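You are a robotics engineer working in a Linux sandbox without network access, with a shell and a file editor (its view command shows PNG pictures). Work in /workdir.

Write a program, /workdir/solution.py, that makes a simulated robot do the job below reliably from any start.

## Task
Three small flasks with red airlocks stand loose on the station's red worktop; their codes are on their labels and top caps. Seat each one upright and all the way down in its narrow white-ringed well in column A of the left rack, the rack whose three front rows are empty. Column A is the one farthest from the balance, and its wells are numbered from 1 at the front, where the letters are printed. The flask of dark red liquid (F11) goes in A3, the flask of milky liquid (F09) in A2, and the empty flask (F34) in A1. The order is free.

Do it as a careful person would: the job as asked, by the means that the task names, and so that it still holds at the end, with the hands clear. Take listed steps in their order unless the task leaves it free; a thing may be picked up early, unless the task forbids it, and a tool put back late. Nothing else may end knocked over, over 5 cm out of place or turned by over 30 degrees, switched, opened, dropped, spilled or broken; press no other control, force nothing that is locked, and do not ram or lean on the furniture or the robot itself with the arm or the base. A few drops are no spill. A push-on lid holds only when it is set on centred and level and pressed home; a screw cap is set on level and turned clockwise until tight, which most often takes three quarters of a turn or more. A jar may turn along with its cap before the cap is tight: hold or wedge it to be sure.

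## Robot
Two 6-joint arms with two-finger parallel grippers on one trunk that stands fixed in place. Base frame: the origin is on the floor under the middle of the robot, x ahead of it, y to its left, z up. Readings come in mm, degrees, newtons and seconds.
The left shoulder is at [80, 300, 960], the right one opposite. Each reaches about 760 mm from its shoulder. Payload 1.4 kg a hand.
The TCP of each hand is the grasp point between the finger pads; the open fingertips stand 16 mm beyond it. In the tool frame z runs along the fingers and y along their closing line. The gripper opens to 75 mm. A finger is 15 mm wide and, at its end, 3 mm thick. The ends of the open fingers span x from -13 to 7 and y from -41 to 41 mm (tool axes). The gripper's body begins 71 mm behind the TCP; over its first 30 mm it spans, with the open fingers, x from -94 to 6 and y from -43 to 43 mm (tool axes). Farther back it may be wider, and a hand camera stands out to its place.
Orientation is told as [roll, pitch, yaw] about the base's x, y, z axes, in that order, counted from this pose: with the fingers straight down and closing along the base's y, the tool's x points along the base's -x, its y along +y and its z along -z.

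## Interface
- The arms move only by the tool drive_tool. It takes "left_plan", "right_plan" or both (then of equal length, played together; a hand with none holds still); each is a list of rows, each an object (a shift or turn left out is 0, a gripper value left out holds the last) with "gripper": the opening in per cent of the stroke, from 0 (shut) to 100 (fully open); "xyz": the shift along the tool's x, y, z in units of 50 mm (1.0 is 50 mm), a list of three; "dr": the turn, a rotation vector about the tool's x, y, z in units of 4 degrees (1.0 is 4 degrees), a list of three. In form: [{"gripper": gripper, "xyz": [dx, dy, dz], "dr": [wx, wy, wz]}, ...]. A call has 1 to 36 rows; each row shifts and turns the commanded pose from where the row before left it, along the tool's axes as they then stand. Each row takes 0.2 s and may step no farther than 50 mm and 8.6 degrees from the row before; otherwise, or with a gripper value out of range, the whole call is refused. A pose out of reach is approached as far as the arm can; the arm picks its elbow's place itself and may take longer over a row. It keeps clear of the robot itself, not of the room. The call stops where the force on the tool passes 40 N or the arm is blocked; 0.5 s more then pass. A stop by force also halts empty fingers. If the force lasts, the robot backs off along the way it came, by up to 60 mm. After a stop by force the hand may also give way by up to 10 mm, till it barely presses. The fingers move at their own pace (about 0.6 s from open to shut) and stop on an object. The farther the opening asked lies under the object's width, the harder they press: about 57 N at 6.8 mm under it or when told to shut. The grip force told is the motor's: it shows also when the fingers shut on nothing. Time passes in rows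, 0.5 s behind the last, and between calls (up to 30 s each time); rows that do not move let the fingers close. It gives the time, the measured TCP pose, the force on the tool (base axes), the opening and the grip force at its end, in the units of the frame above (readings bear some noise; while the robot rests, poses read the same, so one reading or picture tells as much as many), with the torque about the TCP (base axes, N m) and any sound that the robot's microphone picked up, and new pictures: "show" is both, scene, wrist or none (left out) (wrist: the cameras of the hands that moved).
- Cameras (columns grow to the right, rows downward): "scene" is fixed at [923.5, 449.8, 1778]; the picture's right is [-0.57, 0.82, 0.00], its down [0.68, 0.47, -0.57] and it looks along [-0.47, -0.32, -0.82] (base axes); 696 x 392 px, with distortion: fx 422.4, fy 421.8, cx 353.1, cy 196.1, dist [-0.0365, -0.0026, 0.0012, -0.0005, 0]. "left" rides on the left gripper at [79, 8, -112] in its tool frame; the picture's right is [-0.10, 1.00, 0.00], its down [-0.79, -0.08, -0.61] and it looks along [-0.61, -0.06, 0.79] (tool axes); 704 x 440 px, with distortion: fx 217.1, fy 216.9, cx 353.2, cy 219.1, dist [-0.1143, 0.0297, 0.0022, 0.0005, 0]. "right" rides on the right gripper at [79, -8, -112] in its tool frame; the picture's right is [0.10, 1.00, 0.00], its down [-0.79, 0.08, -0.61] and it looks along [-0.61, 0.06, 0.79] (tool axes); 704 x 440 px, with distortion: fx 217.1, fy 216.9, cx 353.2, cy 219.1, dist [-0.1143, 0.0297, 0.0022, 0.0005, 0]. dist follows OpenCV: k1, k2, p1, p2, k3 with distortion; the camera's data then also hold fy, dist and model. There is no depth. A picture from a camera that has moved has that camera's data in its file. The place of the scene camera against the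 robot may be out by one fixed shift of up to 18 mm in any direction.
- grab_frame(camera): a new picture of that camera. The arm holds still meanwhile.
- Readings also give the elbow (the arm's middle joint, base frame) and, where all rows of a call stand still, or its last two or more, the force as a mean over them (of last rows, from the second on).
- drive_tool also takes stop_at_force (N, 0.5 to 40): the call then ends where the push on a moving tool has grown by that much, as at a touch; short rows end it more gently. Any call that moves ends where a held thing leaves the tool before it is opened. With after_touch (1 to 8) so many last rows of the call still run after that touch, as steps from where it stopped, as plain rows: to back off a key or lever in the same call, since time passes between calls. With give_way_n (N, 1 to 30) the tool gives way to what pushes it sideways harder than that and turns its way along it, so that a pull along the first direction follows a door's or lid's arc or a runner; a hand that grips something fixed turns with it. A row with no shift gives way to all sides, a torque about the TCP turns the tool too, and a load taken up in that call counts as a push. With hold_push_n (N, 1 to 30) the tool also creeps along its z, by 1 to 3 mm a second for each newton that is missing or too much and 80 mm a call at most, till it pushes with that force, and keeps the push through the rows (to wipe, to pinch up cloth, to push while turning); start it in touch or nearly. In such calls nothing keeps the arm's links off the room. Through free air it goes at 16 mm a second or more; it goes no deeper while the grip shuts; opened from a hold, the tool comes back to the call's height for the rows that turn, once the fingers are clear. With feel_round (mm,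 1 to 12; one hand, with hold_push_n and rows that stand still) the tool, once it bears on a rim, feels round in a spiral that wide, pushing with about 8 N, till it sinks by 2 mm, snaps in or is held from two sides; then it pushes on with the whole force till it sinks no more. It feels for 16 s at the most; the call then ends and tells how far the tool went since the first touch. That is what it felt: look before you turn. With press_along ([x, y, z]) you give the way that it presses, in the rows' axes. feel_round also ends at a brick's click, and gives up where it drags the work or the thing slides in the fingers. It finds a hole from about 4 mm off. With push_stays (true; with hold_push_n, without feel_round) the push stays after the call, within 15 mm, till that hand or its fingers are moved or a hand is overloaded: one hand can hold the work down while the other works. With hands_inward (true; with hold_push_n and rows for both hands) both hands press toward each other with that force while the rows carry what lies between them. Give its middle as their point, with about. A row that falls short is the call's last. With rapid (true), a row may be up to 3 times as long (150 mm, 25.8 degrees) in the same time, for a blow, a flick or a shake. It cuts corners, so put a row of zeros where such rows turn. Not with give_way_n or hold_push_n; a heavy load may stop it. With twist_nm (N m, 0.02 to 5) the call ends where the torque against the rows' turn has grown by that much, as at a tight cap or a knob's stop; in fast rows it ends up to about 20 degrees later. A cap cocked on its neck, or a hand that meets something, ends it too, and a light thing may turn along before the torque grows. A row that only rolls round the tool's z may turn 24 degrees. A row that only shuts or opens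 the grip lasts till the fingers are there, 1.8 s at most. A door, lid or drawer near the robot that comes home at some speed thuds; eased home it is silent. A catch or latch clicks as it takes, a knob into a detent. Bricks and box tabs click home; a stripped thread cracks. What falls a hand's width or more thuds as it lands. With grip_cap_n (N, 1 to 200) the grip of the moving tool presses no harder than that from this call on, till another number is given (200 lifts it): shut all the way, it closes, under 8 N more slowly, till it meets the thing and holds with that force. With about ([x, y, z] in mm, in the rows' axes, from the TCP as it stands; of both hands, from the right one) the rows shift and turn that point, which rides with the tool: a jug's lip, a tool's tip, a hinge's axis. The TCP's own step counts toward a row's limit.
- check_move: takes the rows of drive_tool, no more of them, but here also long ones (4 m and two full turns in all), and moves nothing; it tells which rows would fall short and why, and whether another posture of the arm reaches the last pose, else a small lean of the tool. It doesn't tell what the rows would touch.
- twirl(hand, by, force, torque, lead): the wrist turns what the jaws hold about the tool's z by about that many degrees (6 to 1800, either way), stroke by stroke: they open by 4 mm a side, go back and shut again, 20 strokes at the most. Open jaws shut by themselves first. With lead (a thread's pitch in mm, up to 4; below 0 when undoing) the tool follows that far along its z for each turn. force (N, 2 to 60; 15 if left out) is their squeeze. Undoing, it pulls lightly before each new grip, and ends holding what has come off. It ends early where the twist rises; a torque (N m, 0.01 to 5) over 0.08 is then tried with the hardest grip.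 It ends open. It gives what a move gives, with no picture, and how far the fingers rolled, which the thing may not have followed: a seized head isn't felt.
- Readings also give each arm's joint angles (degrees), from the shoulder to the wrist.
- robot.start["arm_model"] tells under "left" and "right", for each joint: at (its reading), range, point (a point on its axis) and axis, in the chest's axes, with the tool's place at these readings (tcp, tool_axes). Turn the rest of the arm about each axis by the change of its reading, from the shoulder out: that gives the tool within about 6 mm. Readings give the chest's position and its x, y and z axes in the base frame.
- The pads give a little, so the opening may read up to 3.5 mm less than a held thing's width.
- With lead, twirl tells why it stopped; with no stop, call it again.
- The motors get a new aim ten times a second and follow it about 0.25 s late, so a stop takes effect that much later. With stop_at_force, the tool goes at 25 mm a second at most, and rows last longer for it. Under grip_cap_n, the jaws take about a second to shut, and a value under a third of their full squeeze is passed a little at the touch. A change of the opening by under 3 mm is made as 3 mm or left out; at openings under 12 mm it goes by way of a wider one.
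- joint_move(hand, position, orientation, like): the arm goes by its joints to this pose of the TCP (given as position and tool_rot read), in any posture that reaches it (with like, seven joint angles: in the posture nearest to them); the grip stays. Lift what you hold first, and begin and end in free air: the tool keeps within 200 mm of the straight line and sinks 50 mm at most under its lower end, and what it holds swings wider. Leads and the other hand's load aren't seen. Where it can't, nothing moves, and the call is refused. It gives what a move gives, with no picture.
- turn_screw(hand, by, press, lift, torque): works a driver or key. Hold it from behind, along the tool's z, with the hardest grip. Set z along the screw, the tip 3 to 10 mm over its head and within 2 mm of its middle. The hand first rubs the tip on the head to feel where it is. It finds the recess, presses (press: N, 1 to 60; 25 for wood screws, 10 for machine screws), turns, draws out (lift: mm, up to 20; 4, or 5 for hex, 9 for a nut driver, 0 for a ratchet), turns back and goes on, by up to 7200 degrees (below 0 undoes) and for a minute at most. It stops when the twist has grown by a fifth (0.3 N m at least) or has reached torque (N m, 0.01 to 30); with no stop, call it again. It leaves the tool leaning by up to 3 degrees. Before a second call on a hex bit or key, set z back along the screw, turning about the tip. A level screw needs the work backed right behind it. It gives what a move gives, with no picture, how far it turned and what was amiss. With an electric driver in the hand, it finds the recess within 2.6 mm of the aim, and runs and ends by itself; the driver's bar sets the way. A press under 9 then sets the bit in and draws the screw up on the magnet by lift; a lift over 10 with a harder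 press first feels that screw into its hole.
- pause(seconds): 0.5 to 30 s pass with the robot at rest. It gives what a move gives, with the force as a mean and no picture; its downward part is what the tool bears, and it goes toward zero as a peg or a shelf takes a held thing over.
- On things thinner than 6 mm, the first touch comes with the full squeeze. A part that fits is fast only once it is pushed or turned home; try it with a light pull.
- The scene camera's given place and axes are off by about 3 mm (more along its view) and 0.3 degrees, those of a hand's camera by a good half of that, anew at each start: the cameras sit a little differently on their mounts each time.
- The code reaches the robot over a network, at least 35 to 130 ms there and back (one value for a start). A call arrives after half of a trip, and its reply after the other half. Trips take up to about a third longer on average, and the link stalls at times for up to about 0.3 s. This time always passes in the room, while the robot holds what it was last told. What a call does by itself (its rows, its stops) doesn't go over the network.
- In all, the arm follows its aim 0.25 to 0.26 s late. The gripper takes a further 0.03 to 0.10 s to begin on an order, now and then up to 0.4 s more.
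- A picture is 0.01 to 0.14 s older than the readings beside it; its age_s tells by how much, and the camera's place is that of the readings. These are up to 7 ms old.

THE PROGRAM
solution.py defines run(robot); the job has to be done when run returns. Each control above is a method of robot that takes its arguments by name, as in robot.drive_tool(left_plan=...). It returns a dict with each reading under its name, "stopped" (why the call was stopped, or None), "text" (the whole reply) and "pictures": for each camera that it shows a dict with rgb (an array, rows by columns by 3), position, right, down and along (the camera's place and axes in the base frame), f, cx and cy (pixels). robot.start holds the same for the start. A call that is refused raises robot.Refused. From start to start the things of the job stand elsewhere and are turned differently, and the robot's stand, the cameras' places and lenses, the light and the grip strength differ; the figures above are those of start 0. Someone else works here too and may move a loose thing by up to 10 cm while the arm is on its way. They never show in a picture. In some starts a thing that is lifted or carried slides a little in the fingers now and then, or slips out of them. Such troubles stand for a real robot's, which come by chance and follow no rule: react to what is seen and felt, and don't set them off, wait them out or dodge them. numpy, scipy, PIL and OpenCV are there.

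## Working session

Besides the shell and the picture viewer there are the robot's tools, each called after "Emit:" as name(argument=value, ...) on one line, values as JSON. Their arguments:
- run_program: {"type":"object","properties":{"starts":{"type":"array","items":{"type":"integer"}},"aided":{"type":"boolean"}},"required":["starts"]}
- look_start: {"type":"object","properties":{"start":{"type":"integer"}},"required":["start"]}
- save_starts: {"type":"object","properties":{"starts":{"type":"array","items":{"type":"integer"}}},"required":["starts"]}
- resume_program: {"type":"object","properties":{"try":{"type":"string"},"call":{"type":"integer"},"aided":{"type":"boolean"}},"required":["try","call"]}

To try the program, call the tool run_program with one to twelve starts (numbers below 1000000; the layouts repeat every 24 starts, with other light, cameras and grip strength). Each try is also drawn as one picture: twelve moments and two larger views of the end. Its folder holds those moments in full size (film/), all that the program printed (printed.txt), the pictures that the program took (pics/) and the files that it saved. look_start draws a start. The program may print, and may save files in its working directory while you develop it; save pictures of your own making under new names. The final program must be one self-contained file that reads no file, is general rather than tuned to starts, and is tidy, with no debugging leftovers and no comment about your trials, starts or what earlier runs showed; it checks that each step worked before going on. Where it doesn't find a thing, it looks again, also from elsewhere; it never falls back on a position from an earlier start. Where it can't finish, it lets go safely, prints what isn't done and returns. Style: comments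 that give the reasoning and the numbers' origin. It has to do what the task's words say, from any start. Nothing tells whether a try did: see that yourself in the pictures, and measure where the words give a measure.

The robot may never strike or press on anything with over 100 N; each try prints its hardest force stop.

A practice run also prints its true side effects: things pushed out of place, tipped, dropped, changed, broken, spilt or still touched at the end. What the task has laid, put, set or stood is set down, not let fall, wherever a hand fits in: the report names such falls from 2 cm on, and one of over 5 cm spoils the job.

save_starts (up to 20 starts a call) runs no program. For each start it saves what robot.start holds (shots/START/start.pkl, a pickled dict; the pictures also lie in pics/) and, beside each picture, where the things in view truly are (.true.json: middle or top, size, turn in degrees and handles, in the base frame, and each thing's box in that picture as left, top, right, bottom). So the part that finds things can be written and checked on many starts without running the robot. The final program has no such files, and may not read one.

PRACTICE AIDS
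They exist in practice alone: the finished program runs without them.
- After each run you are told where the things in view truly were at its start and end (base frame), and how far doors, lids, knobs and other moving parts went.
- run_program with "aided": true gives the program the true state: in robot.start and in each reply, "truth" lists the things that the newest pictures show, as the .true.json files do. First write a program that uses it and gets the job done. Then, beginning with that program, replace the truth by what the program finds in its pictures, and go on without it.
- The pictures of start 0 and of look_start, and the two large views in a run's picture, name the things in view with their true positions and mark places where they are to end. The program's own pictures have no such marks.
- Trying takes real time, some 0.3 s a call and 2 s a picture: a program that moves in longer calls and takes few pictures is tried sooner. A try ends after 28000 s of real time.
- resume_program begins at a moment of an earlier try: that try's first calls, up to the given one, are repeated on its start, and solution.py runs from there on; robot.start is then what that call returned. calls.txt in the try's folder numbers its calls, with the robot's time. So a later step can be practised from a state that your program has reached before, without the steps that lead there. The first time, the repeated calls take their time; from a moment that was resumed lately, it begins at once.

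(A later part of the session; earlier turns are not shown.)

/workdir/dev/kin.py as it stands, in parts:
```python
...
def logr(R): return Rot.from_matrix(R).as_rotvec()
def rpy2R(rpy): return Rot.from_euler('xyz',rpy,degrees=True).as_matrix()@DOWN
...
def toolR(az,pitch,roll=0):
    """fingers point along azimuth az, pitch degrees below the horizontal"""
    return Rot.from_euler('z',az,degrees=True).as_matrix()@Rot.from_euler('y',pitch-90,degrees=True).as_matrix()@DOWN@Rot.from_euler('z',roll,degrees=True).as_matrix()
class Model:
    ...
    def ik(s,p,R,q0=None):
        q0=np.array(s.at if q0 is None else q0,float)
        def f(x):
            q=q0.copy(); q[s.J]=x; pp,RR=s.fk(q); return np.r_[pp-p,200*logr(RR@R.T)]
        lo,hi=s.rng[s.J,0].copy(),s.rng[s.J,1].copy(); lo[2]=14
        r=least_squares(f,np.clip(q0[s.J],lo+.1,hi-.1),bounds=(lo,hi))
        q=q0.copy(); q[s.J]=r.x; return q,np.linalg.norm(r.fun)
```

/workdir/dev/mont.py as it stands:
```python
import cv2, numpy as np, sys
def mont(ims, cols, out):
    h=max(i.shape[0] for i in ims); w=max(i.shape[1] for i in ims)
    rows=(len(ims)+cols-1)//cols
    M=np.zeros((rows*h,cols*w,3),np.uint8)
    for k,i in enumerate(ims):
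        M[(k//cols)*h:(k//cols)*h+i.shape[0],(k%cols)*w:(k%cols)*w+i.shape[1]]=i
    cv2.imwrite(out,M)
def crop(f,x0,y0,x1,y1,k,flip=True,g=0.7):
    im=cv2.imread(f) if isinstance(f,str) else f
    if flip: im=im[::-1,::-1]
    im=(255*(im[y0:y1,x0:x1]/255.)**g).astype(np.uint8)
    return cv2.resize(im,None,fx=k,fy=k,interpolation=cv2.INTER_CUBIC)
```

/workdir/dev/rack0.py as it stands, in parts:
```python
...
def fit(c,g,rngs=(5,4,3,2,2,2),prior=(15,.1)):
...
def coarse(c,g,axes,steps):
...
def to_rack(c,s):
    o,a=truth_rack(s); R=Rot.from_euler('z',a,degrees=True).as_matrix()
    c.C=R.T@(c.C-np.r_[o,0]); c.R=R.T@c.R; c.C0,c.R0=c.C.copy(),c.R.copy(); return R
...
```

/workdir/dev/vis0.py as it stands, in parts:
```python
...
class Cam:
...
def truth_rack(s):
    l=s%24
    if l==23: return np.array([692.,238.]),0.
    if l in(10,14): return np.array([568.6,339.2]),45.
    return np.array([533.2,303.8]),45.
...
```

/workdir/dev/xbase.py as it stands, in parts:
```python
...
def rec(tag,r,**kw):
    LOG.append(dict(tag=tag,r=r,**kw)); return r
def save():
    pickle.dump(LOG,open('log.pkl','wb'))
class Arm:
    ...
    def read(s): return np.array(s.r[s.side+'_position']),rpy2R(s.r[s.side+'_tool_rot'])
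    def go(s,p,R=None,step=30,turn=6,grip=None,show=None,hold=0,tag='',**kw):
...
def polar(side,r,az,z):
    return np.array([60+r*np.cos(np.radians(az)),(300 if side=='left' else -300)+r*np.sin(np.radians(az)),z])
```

View /workdir/dev/a.png

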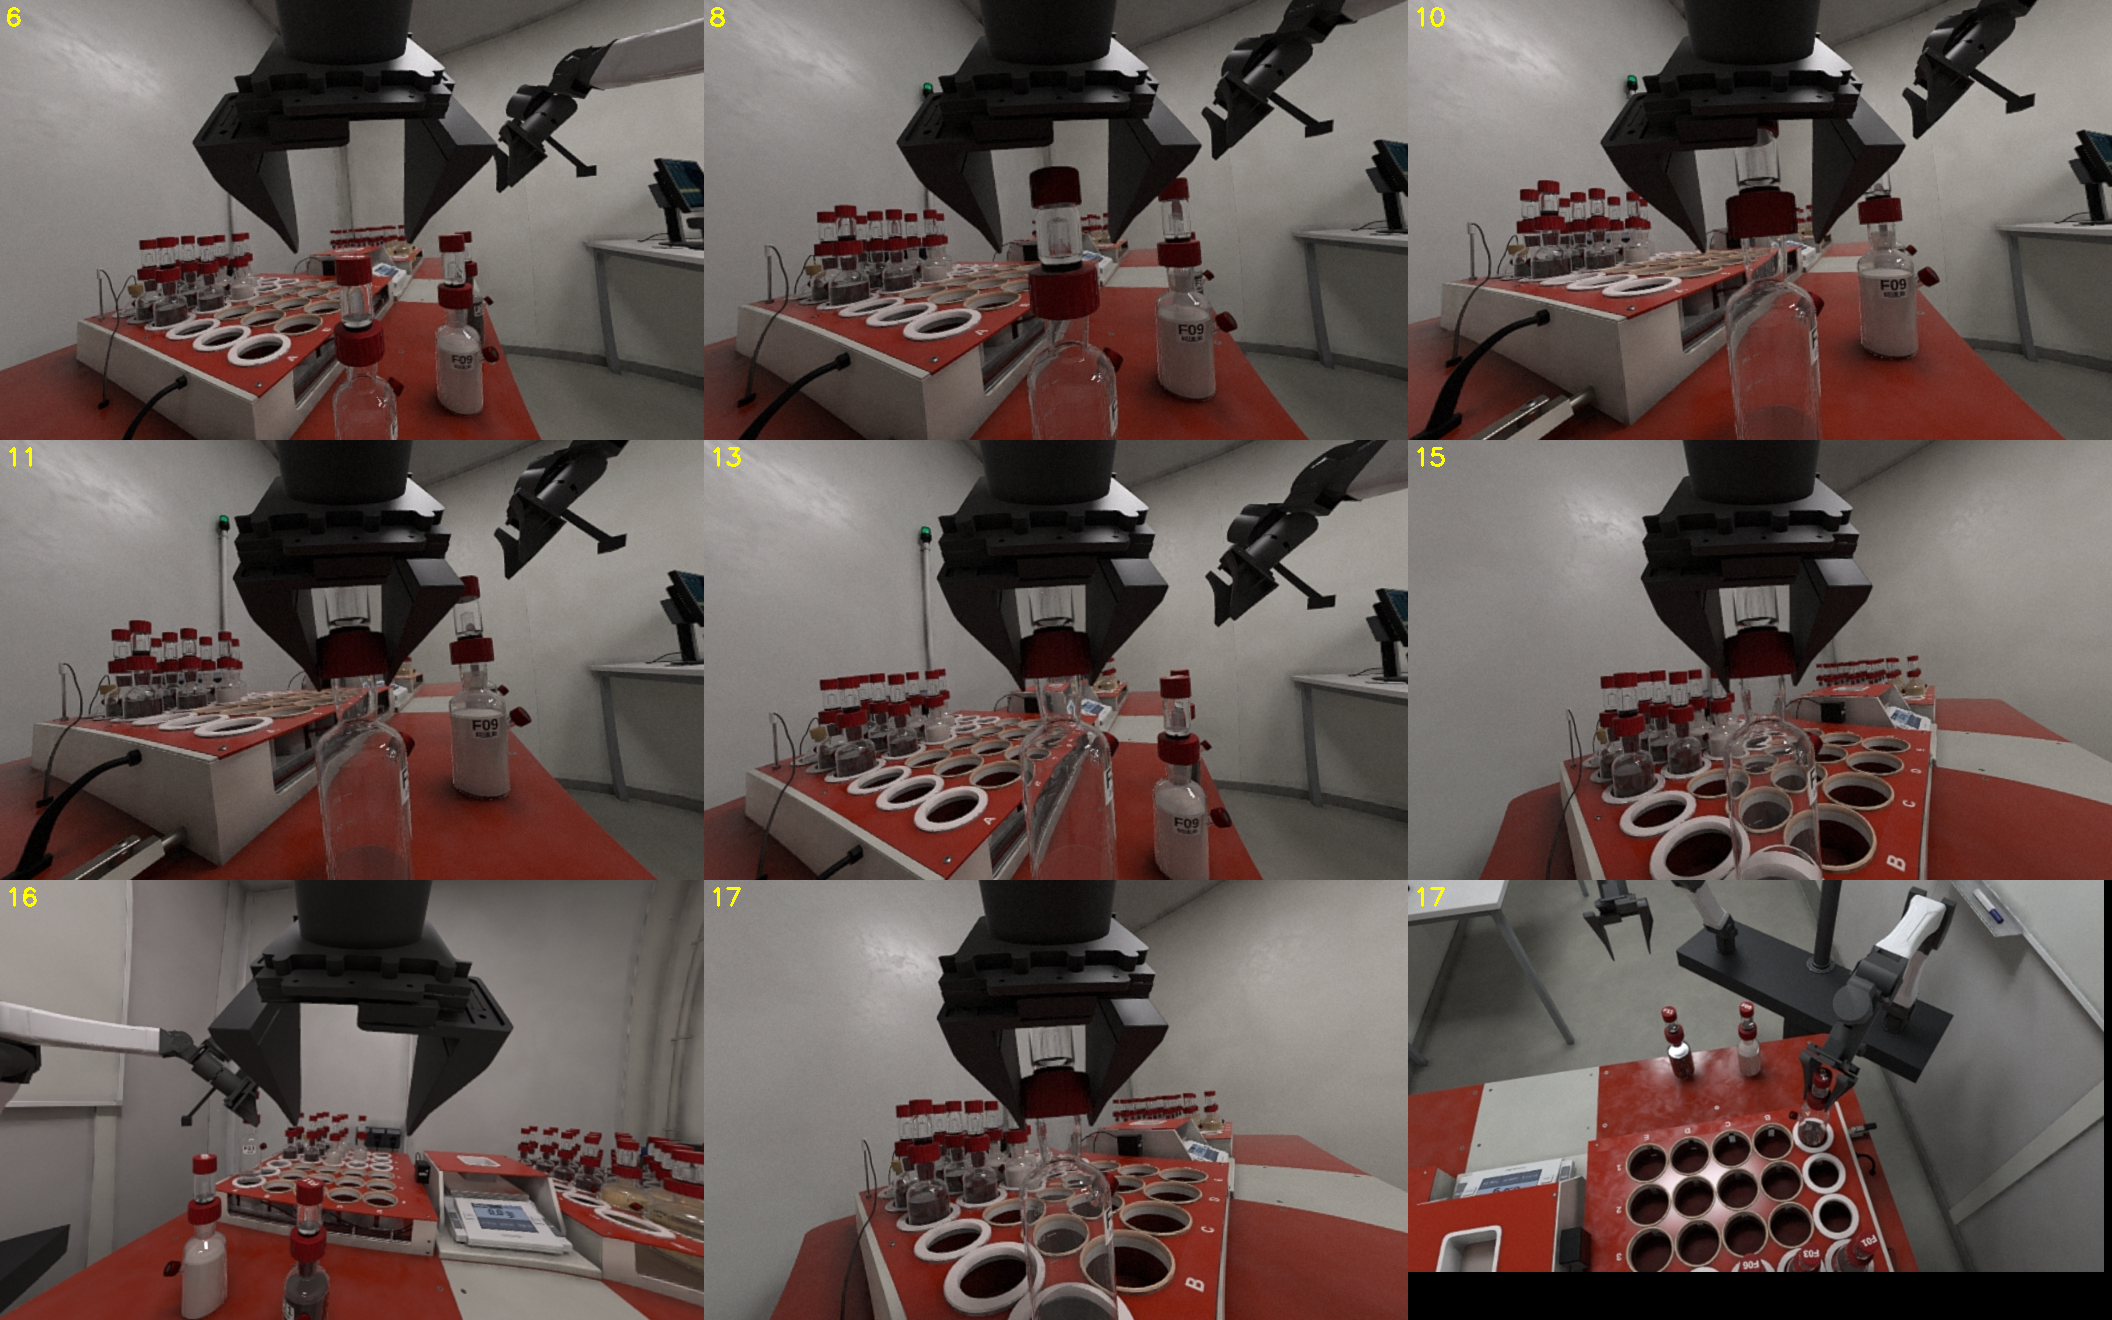

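```bash
cd /workdir; cat > dev/jq.py <<'E'
import sys,glob,pickle; sys.path.insert(0,'dev')
from kin import *
np.set_printoptions(precision=2,suppress=True,linewidth=170)
def show(run,side='left'):
    L=pickle.load(open(run+'/log.pkl','rb')); M=Model(L[0]['r'],side); qp=M.at.copy()
    for e in L:
        if e.get('side')!=side: continue
        q=np.array(e['r'][side+'_joint angles']); qc,err=M.ik(*e['cmd'],q)
        qr,_=M.ik(np.array(e['r'][side+'_position']),rpy2R(e['r'][side+'_tool_rot']),q)
        print('%6s'%e['tag'],'move',(qc-qp)[M.J].round(1),'err',(q-qc)[M.J],'fk',np.abs(qr-q).max().round(2)); qp=qc
if __name__=='__main__':
    for r in sys.argv[1:]: show(r)
E
python3 dev/jq.py runs/006_start0 runs/007_start0; python3 - <<'E'
import sys,glob,pickle; sys.path.insert(0,'dev')
from mont import *
L=pickle.load(open('runs/007_start0/log.pkl','rb')); ims=[]
print([t for t in L[19]['r']['truth'] if 'flask' in t['name'] and t['centre'][1]>200])
def get(i,c): return L[i]['r']['pictures'][c]['rgb'][...,::-1]
mont([crop(get(11,'left'),270,130,440,440,3),crop(get(15,'left'),270,130,440,440,3),crop(get(19,'left'),270,130,440,440,3),crop(get(19,'scene'),370,150,450,300,6,False)],4,'dev/a.png')
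E
```

```text
    up move [ -0.   -4.2 -21.   25.1  -0.   -0. ] err [-0.15  0.58  0.    0.23  0.   -0.05] fk 0.04
 still move [-0. -0.  0. -0. -0. -0.] err [-0.05  0.58  0.    0.23  0.   -0.05] fk 0.06
 still move [0. 0. 0. 0. 0. 0.] err [-0.05  0.58  0.    0.23  0.   -0.05] fk 0.06
    hi move [  0.2 -15.7 -30.5   4.5   0.4   0.3] err [-0.07  0.48 -0.18  0.2  -0.08 -0.18] fk 0.07
 still move [-0.  0. -0.  0. -0. -0.] err [-0.17  0.48 -0.18  0.2  -0.18 -0.28] fk 0.05
 still move [0. 0. 0. 0. 0. 0.] err [-0.17  0.48 -0.18  0.2  -0.18 -0.28] fk 0.08
     v move [25. -0.  0.  0.  0.  0.] err [-0.27 -0.31  1.02 -0.3  -0.18  0.12] fk 0.1
     v move [20. -0.  0.  0.  0.  0.] err [ 0.32 -0.5   0.71 -0.2   0.02  0.32] fk 0.11
     v move [-60.   0.  -0.  -0.  -0.  -0.] err [-0.17 -0.82  1.33  0.1  -0.28 -0.78] fk 0.11
     v move [15.  10.2  3.1 -1.3  0.   0. ] err [ 0.12 -0.46  0.43 -0.06  0.11  0.12] fk 0.06
     v move [  0.   14.9 -17.5  -7.4  -0.    0. ] err [-0.09 -0.47  0.85 -0.27  0.11  0.01] fk 0.09
     v move [  0.    1.8   9.5 -21.3  -0.    0. ] err [ 0.01 -0.81  0.05  0.27  0.11  0.01] fk 0.11
     v move [ -0.   -8.5  12.8 -14.3  -0.    0. ] err [-0.09  0.14  0.28  0.09 -0.09 -0.09] fk 0.06
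     v move [ -7.   15.5 -15.   -0.5   0.    0. ] err [ 0.11 -0.6   0.58 -0.47 -0.09 -0.19] fk 0.12
     v move [ -0.    3.1 -15.8   7.6  -0.    0. ] err [ 0.11 -1.61  2.93 -2.01 -0.09 -0.1 ] fk 0.15
     v move [ -5.    5.3  13.3 -25.6   0.    0. ] err [ 0.21 -0.7   0.38  0.32  0.01 -0.1 ] fk 0.03
     v move [ -0.  -48.5  51.8  -3.3  -0.   -0. ] err [ 0.22  0.51 -0.31 -0.8   0.02 -0.09] fk 0.09
     v move [ 22.  -15.6   2.   20.6  -0.   -0. ] err [ 0.43  0.19  0.41 -0.99  0.33  0.11] fk 0.12
     v move [  0.   33.6 -75.7  47.1   0.   -0. ] err [-0.07 -1.09  1.28 -0.69 -0.07 -0.09] fk 0.15
    up move [ -0.   -4.2 -21.   25.1  -0.   -0. ] err [0.05 0.48 0.3  0.13 0.   0.05] fk 0.06
    hi move [  0.2 -22.5 -13.7  -5.5   0.4   0.3] err [ 0.13  0.52 -0.2   0.79  0.02  0.02] fk 0.11
   pre move [ 16.3 -15.6  28.5 -28.1  -1.3   0.1] err [ 0.14  0.36 -0.52  0.47  0.38  0.46] fk 0.13
  pre2 move [  0.1   7.3  11.1 -18.4   0.1   0.1] err [ 0.13 -0.07 -0.59  0.57  0.29  0.31] fk 0.08
   fix move [-0.1  0.1  0.6 -0.6 -0.2 -0.3] err [ 0.1  -0.16 -0.6   0.95  0.3   0.31] fk 0.06
    at move [ 0.1 -0.5 10.3 -9.9  0.2  0.3] err [ 0.23 -0.03 -0.22  0.35  0.29  0.11] fk 0.12
   fix move [-0.1 -0.   0.2 -0.3 -0.2 -0. ] err [ 0.38 -0.02 -0.43  0.55  0.47  0.13] fk 0.1
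  grip move [-0. -0.  0. -0. -0.  0.] err [ 0.28 -0.02 -0.33  0.55  0.37  0.13] fk 0.18
  lift move [-0.   0.  -6.8  6.8 -0.  -0. ] err [0.18 0.25 1.21 1.25 0.27 0.03] fk 0.15
  lift move [  0.    5.  -25.   20.1   0.    0. ] err [ 0.18  0.18  0.83  1.39  0.17 -0.07] fk 0.05
 hover move [-17.   29.4 -22.1  -7.2  -0.3  -0.3] err [ 0.23 -0.03  1.34  1.99 -0.41 -0.37] fk 0.12
   fix move [-0.2  0.2 -1.4 -2.   0.6  0.4] err [ 0.42 -0.16  1.66  1.91  0.03 -0.23] fk 0.05
  down move [ 0.  -1.1  5.5 -4.4 -0.  -0. ] err [ 0.32  0.85  0.26  2.49  0.03 -0.13] fk 0.11
  down move [ 0.  -0.8  5.  -4.2  0.   0. ] err [ 0.22  0.24 -0.67  2.94  0.13 -0.13] fk 0.04
  down move [-0.  -0.5  4.6 -4.2  0.  -0. ] err [ 0.12 -0.89 -1.21  1.6  -0.17 -0.13] fk 0.08
  down move [-0.  -0.2  4.3 -4.1 -0.   0. ] err [ 0.02 -1.8  -1.81 -0.39 -0.27 -0.03] fk 0.03
  down move [ 0.   0.1  4.  -4.1  0.   0. ] err [ 0.02 -2.39 -2.3  -3.01 -0.27  0.07] fk 0.06
[{'name': 'small fermentation flask', 'centre': [544.0, 292.0, 1025.0], 'size': [58.0, 80.0, 159.0], 'yaw': 36.0, 'tilt': 1, 'foot_top_z': [945.0, 1105.0]}]
```

View /workdir/dev/a.png

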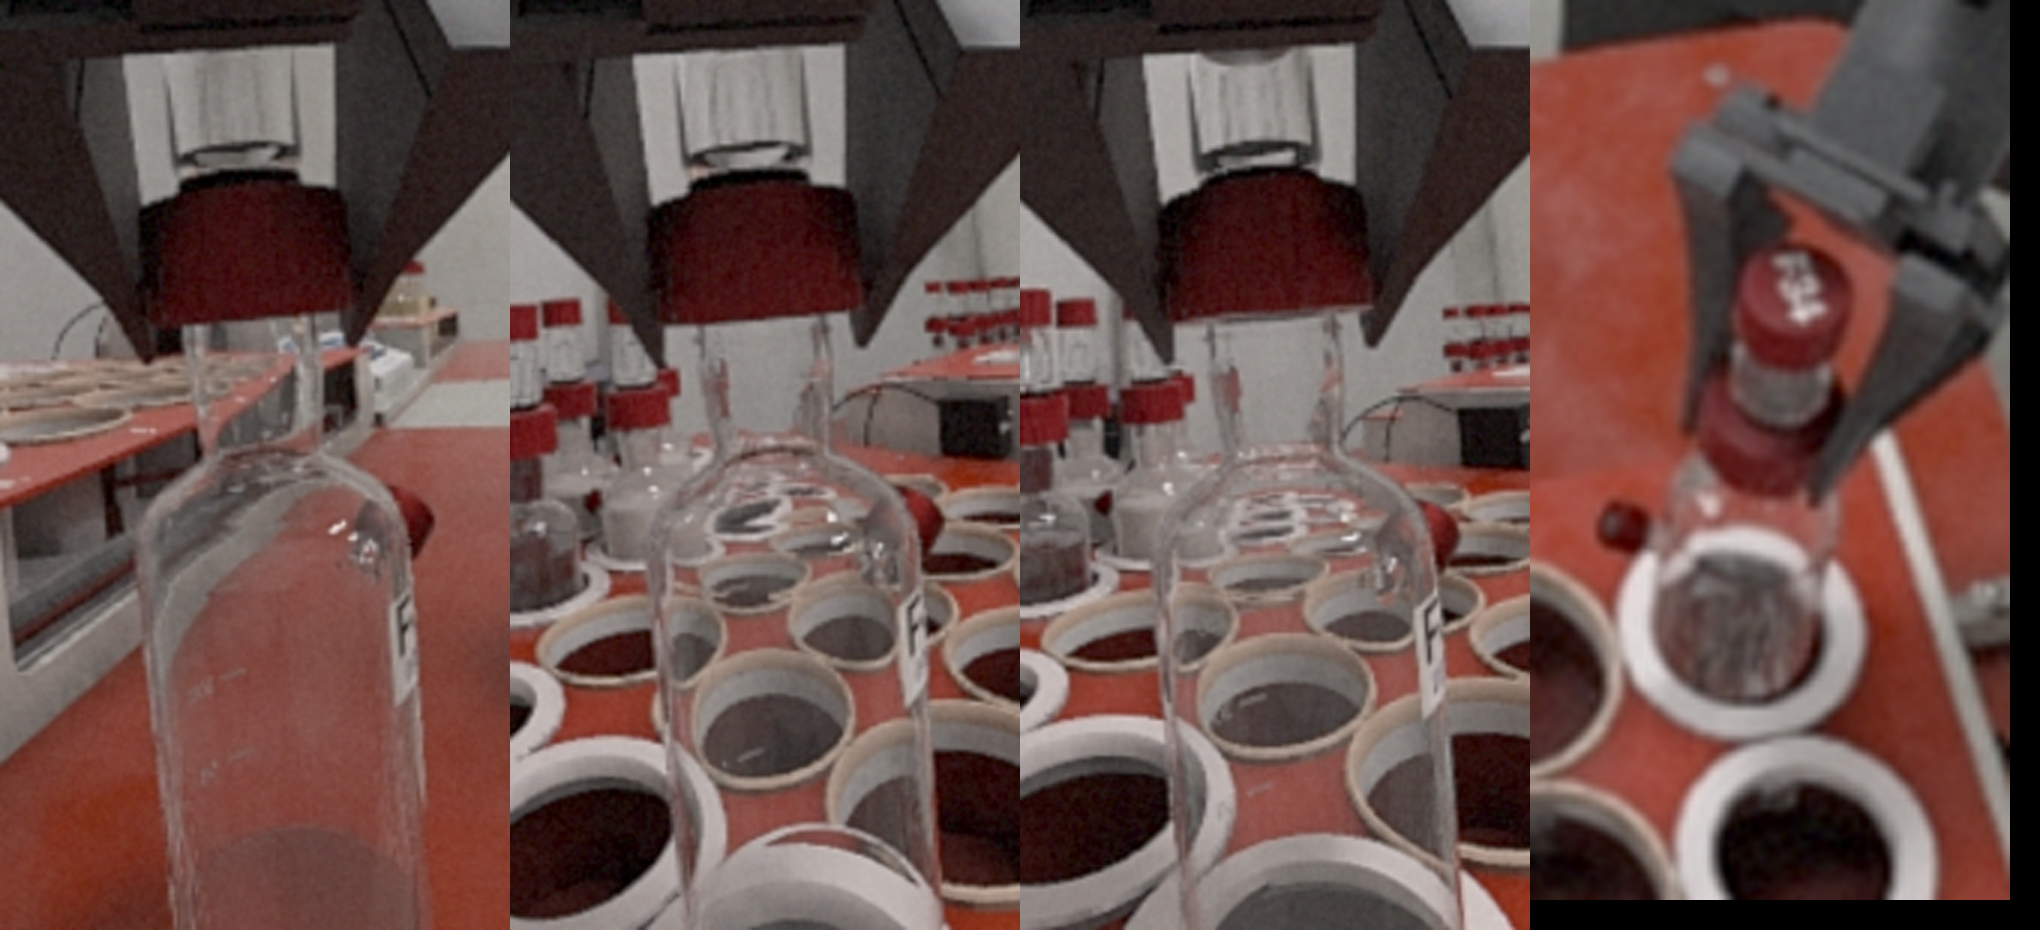

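```bash
cd /workdir; cat > dev/x3.py <<'E'
def foot(r,near):
    ts=r['truth']
    f=min([t for t in ts if 'flask' in t['name']],key=lambda t:np.hypot(t['centre'][0]-near[0],t['centre'][1]-near[1]))
    a=np.radians(f['yaw']); m=np.array(f['centre'])+11*np.array([-np.sin(a),np.cos(a),0])
    c=np.array(min([t for t in ts if t['name'] in('airlock',)],key=lambda t:np.hypot(t['centre'][0]-m[0],t['centre'][1]-m[1]))['centre'])
    u=(c-m)/np.linalg.norm(c-m); return m-79.5*u,u,f
def run(robot):
    rec('start',robot.start)
    L=Arm(robot,'left'); old=pickle.load(open('/workdir/runs/007_start0/log.pkl','rb'))
    L.p,L.R=old[15]['cmd']
    well=np.array([533.2,303.8,0])
    f,u,_=foot(robot.start,well); p,R=L.read(); fl=R.T@(f-p)
    def fr(): p,R=L.read(); return p+R@fl
    try:
        for off in [(15,0),(0,8),(0,-6),(-5,0),(0,0)]:
            t=well+[off[0],off[1],975]
            for i in range(6):
                L.go(L.p+(t-fr()),hold=1,step=10,tag='s'); t[2]-=1.5
            for k in range(3):
                L.go(L.p+[0,0,-14],step=5,hold=1,tag='d',show='scene'); f,u,ff=foot(L.r,well)
                print('   OFF',off,'true foot',f-well,ff['foot_top_z'],'u',u*57.3,'read foot',fr()-well)
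            if off!=(0,0): L.go(L.p+[0,0,50],step=10)
        for k in range(5):
            L.go(L.p+[0,0,-14],step=5,hold=1,tag='d',show='both'); f,u,ff=foot(L.r,well)
            print('   OFF',off,'true foot',f-well,ff['foot_top_z'],'u',u*57.3,'read foot',fr()-well)
        L.go(L.p,grip=100,hold=2,show='both'); f,u,ff=foot(L.r,well);print('   OFF',off,'true foot',f-well,ff['foot_top_z'],'u',u*57.3)
        L.go(L.p+[0,0,130],show='both')
    finally: save()
E
cat dev/kin.py dev/xbase.py dev/x3.py > solution.py
cat > dev/errs.py <<'E'
import sys; sys.path.insert(0,'dev')
from rack0 import *
np.set_printoptions(precision=1,suppress=True,linewidth=150)
g=pickle.load(open('dev/g.pkl','rb'))[0]; g['w'][:,1]+=2; g['b'][:,1]+=2
def errs(run,s):
    L=pickle.load(open(run+'/log.pkl','rb')); last=None
    for i,e in enumerate(L):
        if 'left' not in e['r'].get('pictures',{}) or e['tag']=='start': continue
        c=Cam(e['r']['pictures']['left']); Rr=to_rack(c,s)
        tcp=Rr.T@(np.array(e['r']['left_position'])-np.r_[truth_rack(s)[0],0])
        ax=np.array([np.r_[np.cross(a,c.C-tcp),a] for a in c.R.T])*np.pi/180
        coarse(c,g,ax,[np.arange(-5,5.1,1),np.arange(-5,5.1,1),np.arange(-3,3.1,1.5)])
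        r=fit(c,g); dR=c.R@c.R0.T; t2=c.C+dR@(tcp-c.C0)
        Rt=Rr.T@rpy2R(e['r']['left_tool_rot'])
        print(i,e['tag'],np.array(e['r']['left_joint angles']),'frac %.2f'%r['frac'],r['tot'],'tcp err',Rr@(t2-tcp),'rot tool',Rt.T@np.degrees(logr(dR)))
if __name__=='__main__': errs(sys.argv[1],int(sys.argv[2]))
E
python3 dev/errs.py runs/007_start0 0
```

```text
6 pre [ 16.4 -34.    0.  111.7  45.4  89.1   0.5] frac 0.53 849 tcp err [ 3.8  6.2 -1.9] rot tool [-1.   2.2  0.3]
8 fix [ 16.4 -27.1   0.  123.3  26.9  88.9   0.1] frac 0.49 619 tcp err [ 4.4  5.8 -3.9] rot tool [-1.1  2.1  0.5]
10 fix [ 16.6 -27.5   0.  134.   16.3  89.1   0.2] frac 0.43 508 tcp err [ 9.   5.8 -3.8] rot tool [-1.5  2.1  0. ]
11 grip [ 16.5 -27.5   0.  134.1  16.3  89.    0.2] frac 0.41 504 tcp err [12.   4.7 -4.9] rot tool [-1.9  2.  -0. ]
12 lift [ 16.4 -27.2   0.  128.8  23.8  88.9   0.1] frac 0.50 553 tcp err [ 3.8  5.5 -3.1] rot tool [-1.   2.2  0.3]
13 lift [ 16.4 -22.3   0.  103.4  44.   88.8   0. ] frac 0.51 936 tcp err [ 4.1  5.6 -3.7] rot tool [-1.2  2.2  0.3]
15 fix [-0.6  7.   0.  80.7 35.3 88.9 -0.1] frac 0.40 958 tcp err [-0.1 -1.1 -2.8] rot tool [-0.8  2.1  0.3]
17 down [-0.7  6.9  0.  84.8 31.5 88.9  0. ] frac 0.40 956 tcp err [ 1.1 -0.3 -2.6] rot tool [-0.8  2.5  0.2]
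18 down [-0.8  5.5  0.  88.9 27.7 89.   0. ] frac 0.38 930 tcp err [ 0.7 -1.1 -1.9] rot tool [-0.9  2.3  0.3]
19 down [-0.9  3.9  0.  93.  22.2 88.7  0. ] frac 0.40 904 tcp err [ 0.8 -1.3 -1.6] rot tool [-0.9  2.2  0.2]
20 down [-1.   2.8  0.  96.7 16.1 88.6  0.1] frac 0.33 842 tcp err [ 1.5 -1.9 -1.6] rot tool [-0.8  1.9  0.3]
21 down [ -1.    2.3   0.  100.2   9.4  88.6   0.2] frac 0.39 773 tcp err [ 2.2 -2.  -1.2] rot tool [-0.8  1.8  0.3]
```

Emit:
resume_program(try="runs/007_start0", call=15, aided=true)

```text
start 0: the program ran to its end; ended at 91 s after 56 calls; force stops 0; side effects: none; picture: runs/008_start0/film.png
truly, at the start (base frame, mm): small fermentation flask middle [516.0, -97.0, 939.0], turned -30.0 degrees; left rack well A3 top [659.0, 430.0, 893.0], turned -45.0 degrees; small fermentation flask middle [407.0, 46.0, 939.0], turned -70.0 degrees; left rack well A2 top [596.0, 367.0, 893.0], turned -45.0 degrees; small fermentation flask middle [379.0, 195.0, 939.0], turned 19.0 degrees; left rack well A1 top [533.0, 304.0, 893.0], turned -45.0 degrees; left coolant valve middle [416.0, 390.0, 890.0], turned to 0.0 degrees (shut 0.0, open 90.0); airlock middle [375.0, 206.0, 1041.0], turned 19.0 degrees; vent cap middle [375.0, 206.0, 1076.0], turned 19.0 degrees; left rack cable middle [500.0, 433.0, 907.0]; airlock middle [522.0, -88.0, 1041.0], turned -30.0 degrees; airlock middle [417.0, 49.0, 1044.0], turned -70.0 degrees; vent cap middle [522.0, -88.0, 1077.0], turned -30.0 degrees; vent cap middle [417.0, 49.0, 1082.0], turned -70.0 degrees
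truly, at the end (base frame, mm): small fermentation flask middle [516.0, -97.0, 939.0], turned -30.0 degrees; left rack well A3 top [659.0, 430.0, 893.0], turned -45.0 degrees; small fermentation flask middle [407.0, 46.0, 939.0], turned -70.0 degrees; left rack well A2 top [596.0, 367.0, 893.0], turned -45.0 degrees; small fermentation flask middle [536.0, 294.0, 972.0], turned 29.0 degrees; left rack well A1 top [533.0, 304.0, 893.0], turned -45.0 degrees; vent cap middle [530.0, 304.0, 1109.0], turned 29.0 degrees; airlock middle [530.0, 304.0, 1074.0], turned 29.0 degrees; vent cap middle [522.0, -88.0, 1077.0], turned -30.0 degrees; airlock middle [522.0, -88.0, 1041.0], turned -30.0 degrees; vent cap middle [722.0, 492.0, 1113.0], turned 158.0 degrees; left rack cable middle [500.0, 433.0, 907.0]; airlock middle [722.0, 492.0, 1076.0], turned 158.0 degrees; vent cap middle [417.0, 49.0, 1082.0], turned -70.0 degrees; vent cap middle [785.0, 431.0, 1110.0], turned 153.0 degrees; left coolant valve middle [416.0, 390.0, 890.0], turned to 0.0 degrees (shut 0.0, open 90.0)
truly, parts that move: left coolant valve turns from 0 (shut) to 90 (open) degrees: 0 at the start, 0 to 0 on the way, 0 at the end
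 0.2] F [1.3, -0.3, 0.1] w 42.8 None
s left t 75.0 cmd [ 536.5  309.  1138.9] err [ -6.8  -0.4 -16.1] rot [-0.3  3.2  0.2] F [-2.2, -1.2, -3.2] w 42.8 None
s left t 75.9 cmd [ 538.3  309.1 1139. ] err [ -8.    0.2 -16.7] rot [-0.3  3.2  0.2] F [-4.4, -0.4, -4.4] w 42.8 None
s left t 76.9 cmd [ 539.5  308.4 1138.1] err [ -7.5   0.5 -16.6] rot [-0.3  3.3  0.2] F [-4.0, -0.1, -4.3] w 42.8 None
d left t 78.3 cmd [ 539.5  308.4 1124.1] err [ -4.9   1.  -15. ] rot [-0.3  3.3  0.2] F [4.1, 0.1, 2.2] w 42.8 None
   OFF (0, 0) true foot [  3.8   3.  954.5] [954.0, 1114.0] u [-0.3  0.1 57.3] read foot [  2.8   0.7 955.2]
d left t 79.6 cmd [ 539.5  308.4 1110.1] err [ -6.    1.  -11.3] rot [-0.3  2.9  0.2] F [2.7, 0.6, 3.0] w 42.8 None
   OFF (0, 0) true foot [  4.5   2.2 944.5] [944.0, 1105.0] u [-0.9  0.6 57.3] read foot [  2.8   0.6 945. ]
d left t 81.0 cmd [ 539.5  308.4 1096.1] err [-8.   1.   1.4] rot [-0.3  1.4  0.2] F [0.4, -0.5, 5.7] w 42.8 None
   OFF (0, 0) true foot [  5.1   3.  944.5] [943.0, 1105.0] u [-2.   0.1 57.3] read foot [  4.8   0.8 943.8]
d left t 82.4 cmd [ 539.5  308.4 1082.1] err [-3.7  0.3 16.3] rot [-0.3 -1.6  0.1] F [-0.9, -0.4, 7.0] w 42.8 None
   OFF (0, 0) true foot [  4.    1.2 945.5] [945.0, 1105.0] u [ 0.3  0.6 57.3] read foot [ 17.1   0.  945.2]
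d left t 83.8 cmd [ 539.5  308.4 1068.1] err [ 1.4  0.7 30.5] rot [-0.2 -4.3 -0. ] F [-1.2, -0.9, 8.4] w 42.8 None
   OFF (0, 0) true foot [  3.9   1.2 945.6] [944.0, 1107.0] u [ 2.5  0.6 57.2] read foot [ 29.4   0.5 946.3]
d left t 85.2 cmd [ 539.5  308.4 1054.1] err [ 5.4  0.5 44.6] rot [-0.1 -7.1  0.1] F [-2.2, -0.4, 10.0] w 42.8 None
   OFF (0, 0) true foot [  3.8   1.4 946.7] [943.0, 1109.0] u [ 4.1  0.6 57.2] read foot [ 40.9   0.6 947.6]
d left t 86.5 cmd [ 539.5  308.4 1040.1] err [11.8  1.2 58.7] rot [ -0.1 -10.1  -0. ] F [-2.6, -0.6, 10.1] w 42.8 None
   OFF (0, 0) true foot [  3.2   3.4 948.1] [942.0, 1111.0] u [ 6.8 -0.1 56.9] read foot [ 55.1   1.4 949.4]
d left t 87.9 cmd [ 539.5  308.4 1026.1] err [11.1 -0.2 22.1] rot [-0.5 -4.8 -0.3] F [3.7, 0.1, 4.5] w 42.8 None
   OFF (0, 0) true foot [ -9.1  -1.1 897.1] [888.0, 1062.0] u [11.3  1.1 56.2] read foot [ 40.5  -1.1 896.1]
 left t 89.5 cmd [ 539.5  308.4 1026.1] err [11.5 -0.9 22.9] rot [-0.6 -5.  -0.5] F [0.8, -0.8, 1.0] w 74.8 None
   OFF (0, 0) true foot [ -4.2   0.9 893.6] [891.0, 1055.0] u [ 2.5 -0.9 57.2]
 left t 91.0 cmd [ 539.5  308.4 1156.1] err [-12.5   4.4  -0.8] rot [-0.7 -5.2 -0.2] F [-3.6, -0.3, -2.9] w 74.8 None
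```

```bash
cd /workdir; grep OFF runs/008_start0/printed.txt | cut -c1-150 | head -15; python3 dev/jq.py runs/008_start0 2>&1 | tail -3; grep -v OFF runs/008_start0/printed.txt | sed -n 38,50p | cut -c1-150
```

```text
   OFF (15, 0) true foot [ 15.2   1.2 951.5] [950.0, 1111.0] u [ 0.8  0.6 57.3] read foot [ 15.3   0.8 951.5]
   OFF (15, 0) true foot [ 23.3   1.2 949.5] [948.0, 1110.0] u [-1.4  0.6 57.3] read foot [ 23.4   1.3 949.7]
   OFF (15, 0) true foot [ 32.5   3.  950.7] [947.0, 1112.0] u [-3.7  0.1 57.2] read foot [ 32.5   0.9 949.9]
   OFF (0, 8) true foot [ -1.1   9.  954.5] [953.0, 1114.0] u [ 0.9  0.7 57.3] read foot [ -0.8   8.4 954.8]
   OFF (0, 8) true foot [  5.3   9.  949.5] [949.0, 1110.0] u [-0.8  0.7 57.3] read foot [  5.3   8.8 949.9]
   OFF (0, 8) true foot [ 13.4   8.2 950.6] [947.0, 1112.0] u [-3.1  1.3 57.2] read foot [ 14.4   9.6 949.7]
   OFF (0, -6) true foot [  0.2  -4.8 954.5] [954.0, 1114.0] u [ 0.8  0.6 57.3] read foot [  0.5  -6.  954.5]
   OFF (0, -6) true foot [  1.   -2.  942.5] [942.0, 1102.0] u [ 0.3  0.1 57.3] read foot [  0.7  -5.1 943. ]
   OFF (0, -6) true foot [ -0.   -2.  926.5] [926.0, 1086.0] u [ 0.3  0.1 57.3] read foot [ -0.8  -4.4 927.1]
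   OFF (-5, 0) true foot [  7.7   1.2 948.6] [946.0, 1110.0] u [-3.1  0.6 57.2] read foot [ -2.3   0.  948.9]
   OFF (-5, 0) true foot [ 10.    1.2 947.8] [944.0, 1110.0] u [-4.8  0.6 57.1] read foot [  0.2  -0.5 947.1]
   OFF (-5, 0) true foot [  9.5   0.2 947.7] [945.0, 1110.0] u [-3.7  0.6 57.2] read foot [  8.3  -0.4 947.2]
   OFF (0, 0) true foot [  3.8   3.  954.5] [954.0, 1114.0] u [-0.3  0.1 57.3] read foot [  2.8   0.7 955.2]
   OFF (0, 0) true foot [  4.5   2.2 944.5] [944.0, 1105.0] u [-0.9  0.6 57.3] read foot [  2.8   0.6 945. ]
   OFF (0, 0) true foot [  5.1   3.  944.5] [943.0, 1105.0] u [-2.   0.1 57.3] read foot [  4.8   0.8 943.8]
     d move [ 0.   0.4  2.8 -3.2  0.   0. ] err [-0.24 -0.47 -0.81 -3.43 -0.8   0.34] fk 0.1
       move [-0.  0. -0.  0. -0. -0.] err [-0.24 -0.47 -0.91 -3.63 -0.9   0.34] fk 0.13
       move [ -0.    3.1 -33.5  30.4  -0.   -0. ] err [ -1.14  -7.25  12.31 -10.36  -1.7    0.24] fk 0.07
d left t 68.1 cmd [ 536.   307.6 1107.2] err [-6.4  0.2 -6.3] rot [-0.1  2.4  0.3] F [3.1, 0.2, 3.9] w 42.8 None
d left t 69.5 cmd [ 536.   307.6 1093.2] err [-4.8  0.4  7.5] rot [-0.2 -0.   0.1] F [2.5, -1.0, 7.2] w 42.8 None
 left t 71.1 cmd [ 536.   307.6 1143.2] err [ -6.3  -0.1 -13.9] rot [-0.2  2.5  0.1] F [-5.2, -0.4, -5.9] w 42.8 None
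s left t 72.0 cmd [ 536.   308.7 1142.7] err [ -5.7  -0.6 -13.5] rot [-0.2  2.5  0.1] F [-3.9, -0.6, -4.9] w 42.8 None
s left t 73.0 cmd [ 535.3  309.2 1140.9] err [ -4.9  -0.4 -11.7] rot [-0.2  2.5  0.2] F [-0.4, -1.0, -0.3] w 42.8 None
s left t 74.0 cmd [ 534.6  309.  1137.5] err [ -5.   -0.3 -14.6] rot [-0.3  3.2  0.2] F [1.3, -0.3, 0.1] w 42.8 None
s left t 75.0 cmd [ 536.5  309.  1138.9] err [ -6.8  -0.4 -16.1] rot [-0.3  3.2  0.2] F [-2.2, -1.2, -3.2] w 42.8 None
s left t 75.9 cmd [ 538.3  309.1 1139. ] err [ -8.    0.2 -16.7] rot [-0.3  3.2  0.2] F [-4.4, -0.4, -4.4] w 42.8 None
s left t 76.9 cmd [ 539.5  308.4 1138.1] err [ -7.5   0.5 -16.6] rot [-0.3  3.3  0.2] F [-4.0, -0.1, -4.3] w 42.8 None
d left t 78.3 cmd [ 539.5  308.4 1124.1] err [ -4.9   1.  -15. ] rot [-0.3  3.3  0.2] F [4.1, 0.1, 2.2] w 42.8 None
d left t 79.6 cmd [ 539.5  308.4 1110.1] err [ -6.    1.  -11.3] rot [-0.3  2.9  0.2] F [2.7, 0.6, 3.0] w 42.8 None
d left t 81.0 cmd [ 539.5  308.4 1096.1] err [-8.   1.   1.4] rot [-0.3  1.4  0.2] F [0.4, -0.5, 5.7] w 42.8 None
d left t 82.4 cmd [ 539.5  308.4 1082.1] err [-3.7  0.3 16.3] rot [-0.3 -1.6  0.1] F [-0.9, -0.4, 7.0] w 42.8 None
```

```bash
cd /workdir
cat > dev/x4.py <<'E'
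def run(robot):
    rec('start',robot.start)
    L=Arm(robot,'left'); Rr=Arm(robot,'right')
    try:
        Rr.go(Rr.p+[0,0,110]); Rr.go(polar('right',280,0,1200),toolR(0,45))
        L.go(L.p+[0,0,110],tag='up'); az=np.degrees(np.arctan2(L.p[1]-300,L.p[0]-60))
        L.go(polar('left',260,az,1200),toolR(0,48),tag='hi')
        for r,az,z,th,y in [(280,40,1200,45,0),(260,20,1170,35,10),(520,20,1180,22,0)]:
            Rr.go(polar('right',r,az,z),toolR(az+y,th),tag='v',show='wrist',hold=1)
        Rr.go(polar('right',280,-15,1200),toolR(-15,45))
        for r,az,z,th,y in [(260,0,1200,48,0),(260,-35,1200,48,0),(420,-35,1200,38,0),(560,-35,1190,22,25),(600,12,1170,15,-28),(520,7,1150,30,-20),(440,0,1140,40,0),(280,-25,1160,35,0)]:
            L.go(polar('left',r,az,z),toolR(az+y,th),tag='v',show='wrist',hold=1)
    finally: save()
E
cat dev/kin.py dev/xbase.py dev/x4.py | sed 's/^        print(tag.*$//' > solution.py
```

```text
(no output)
```

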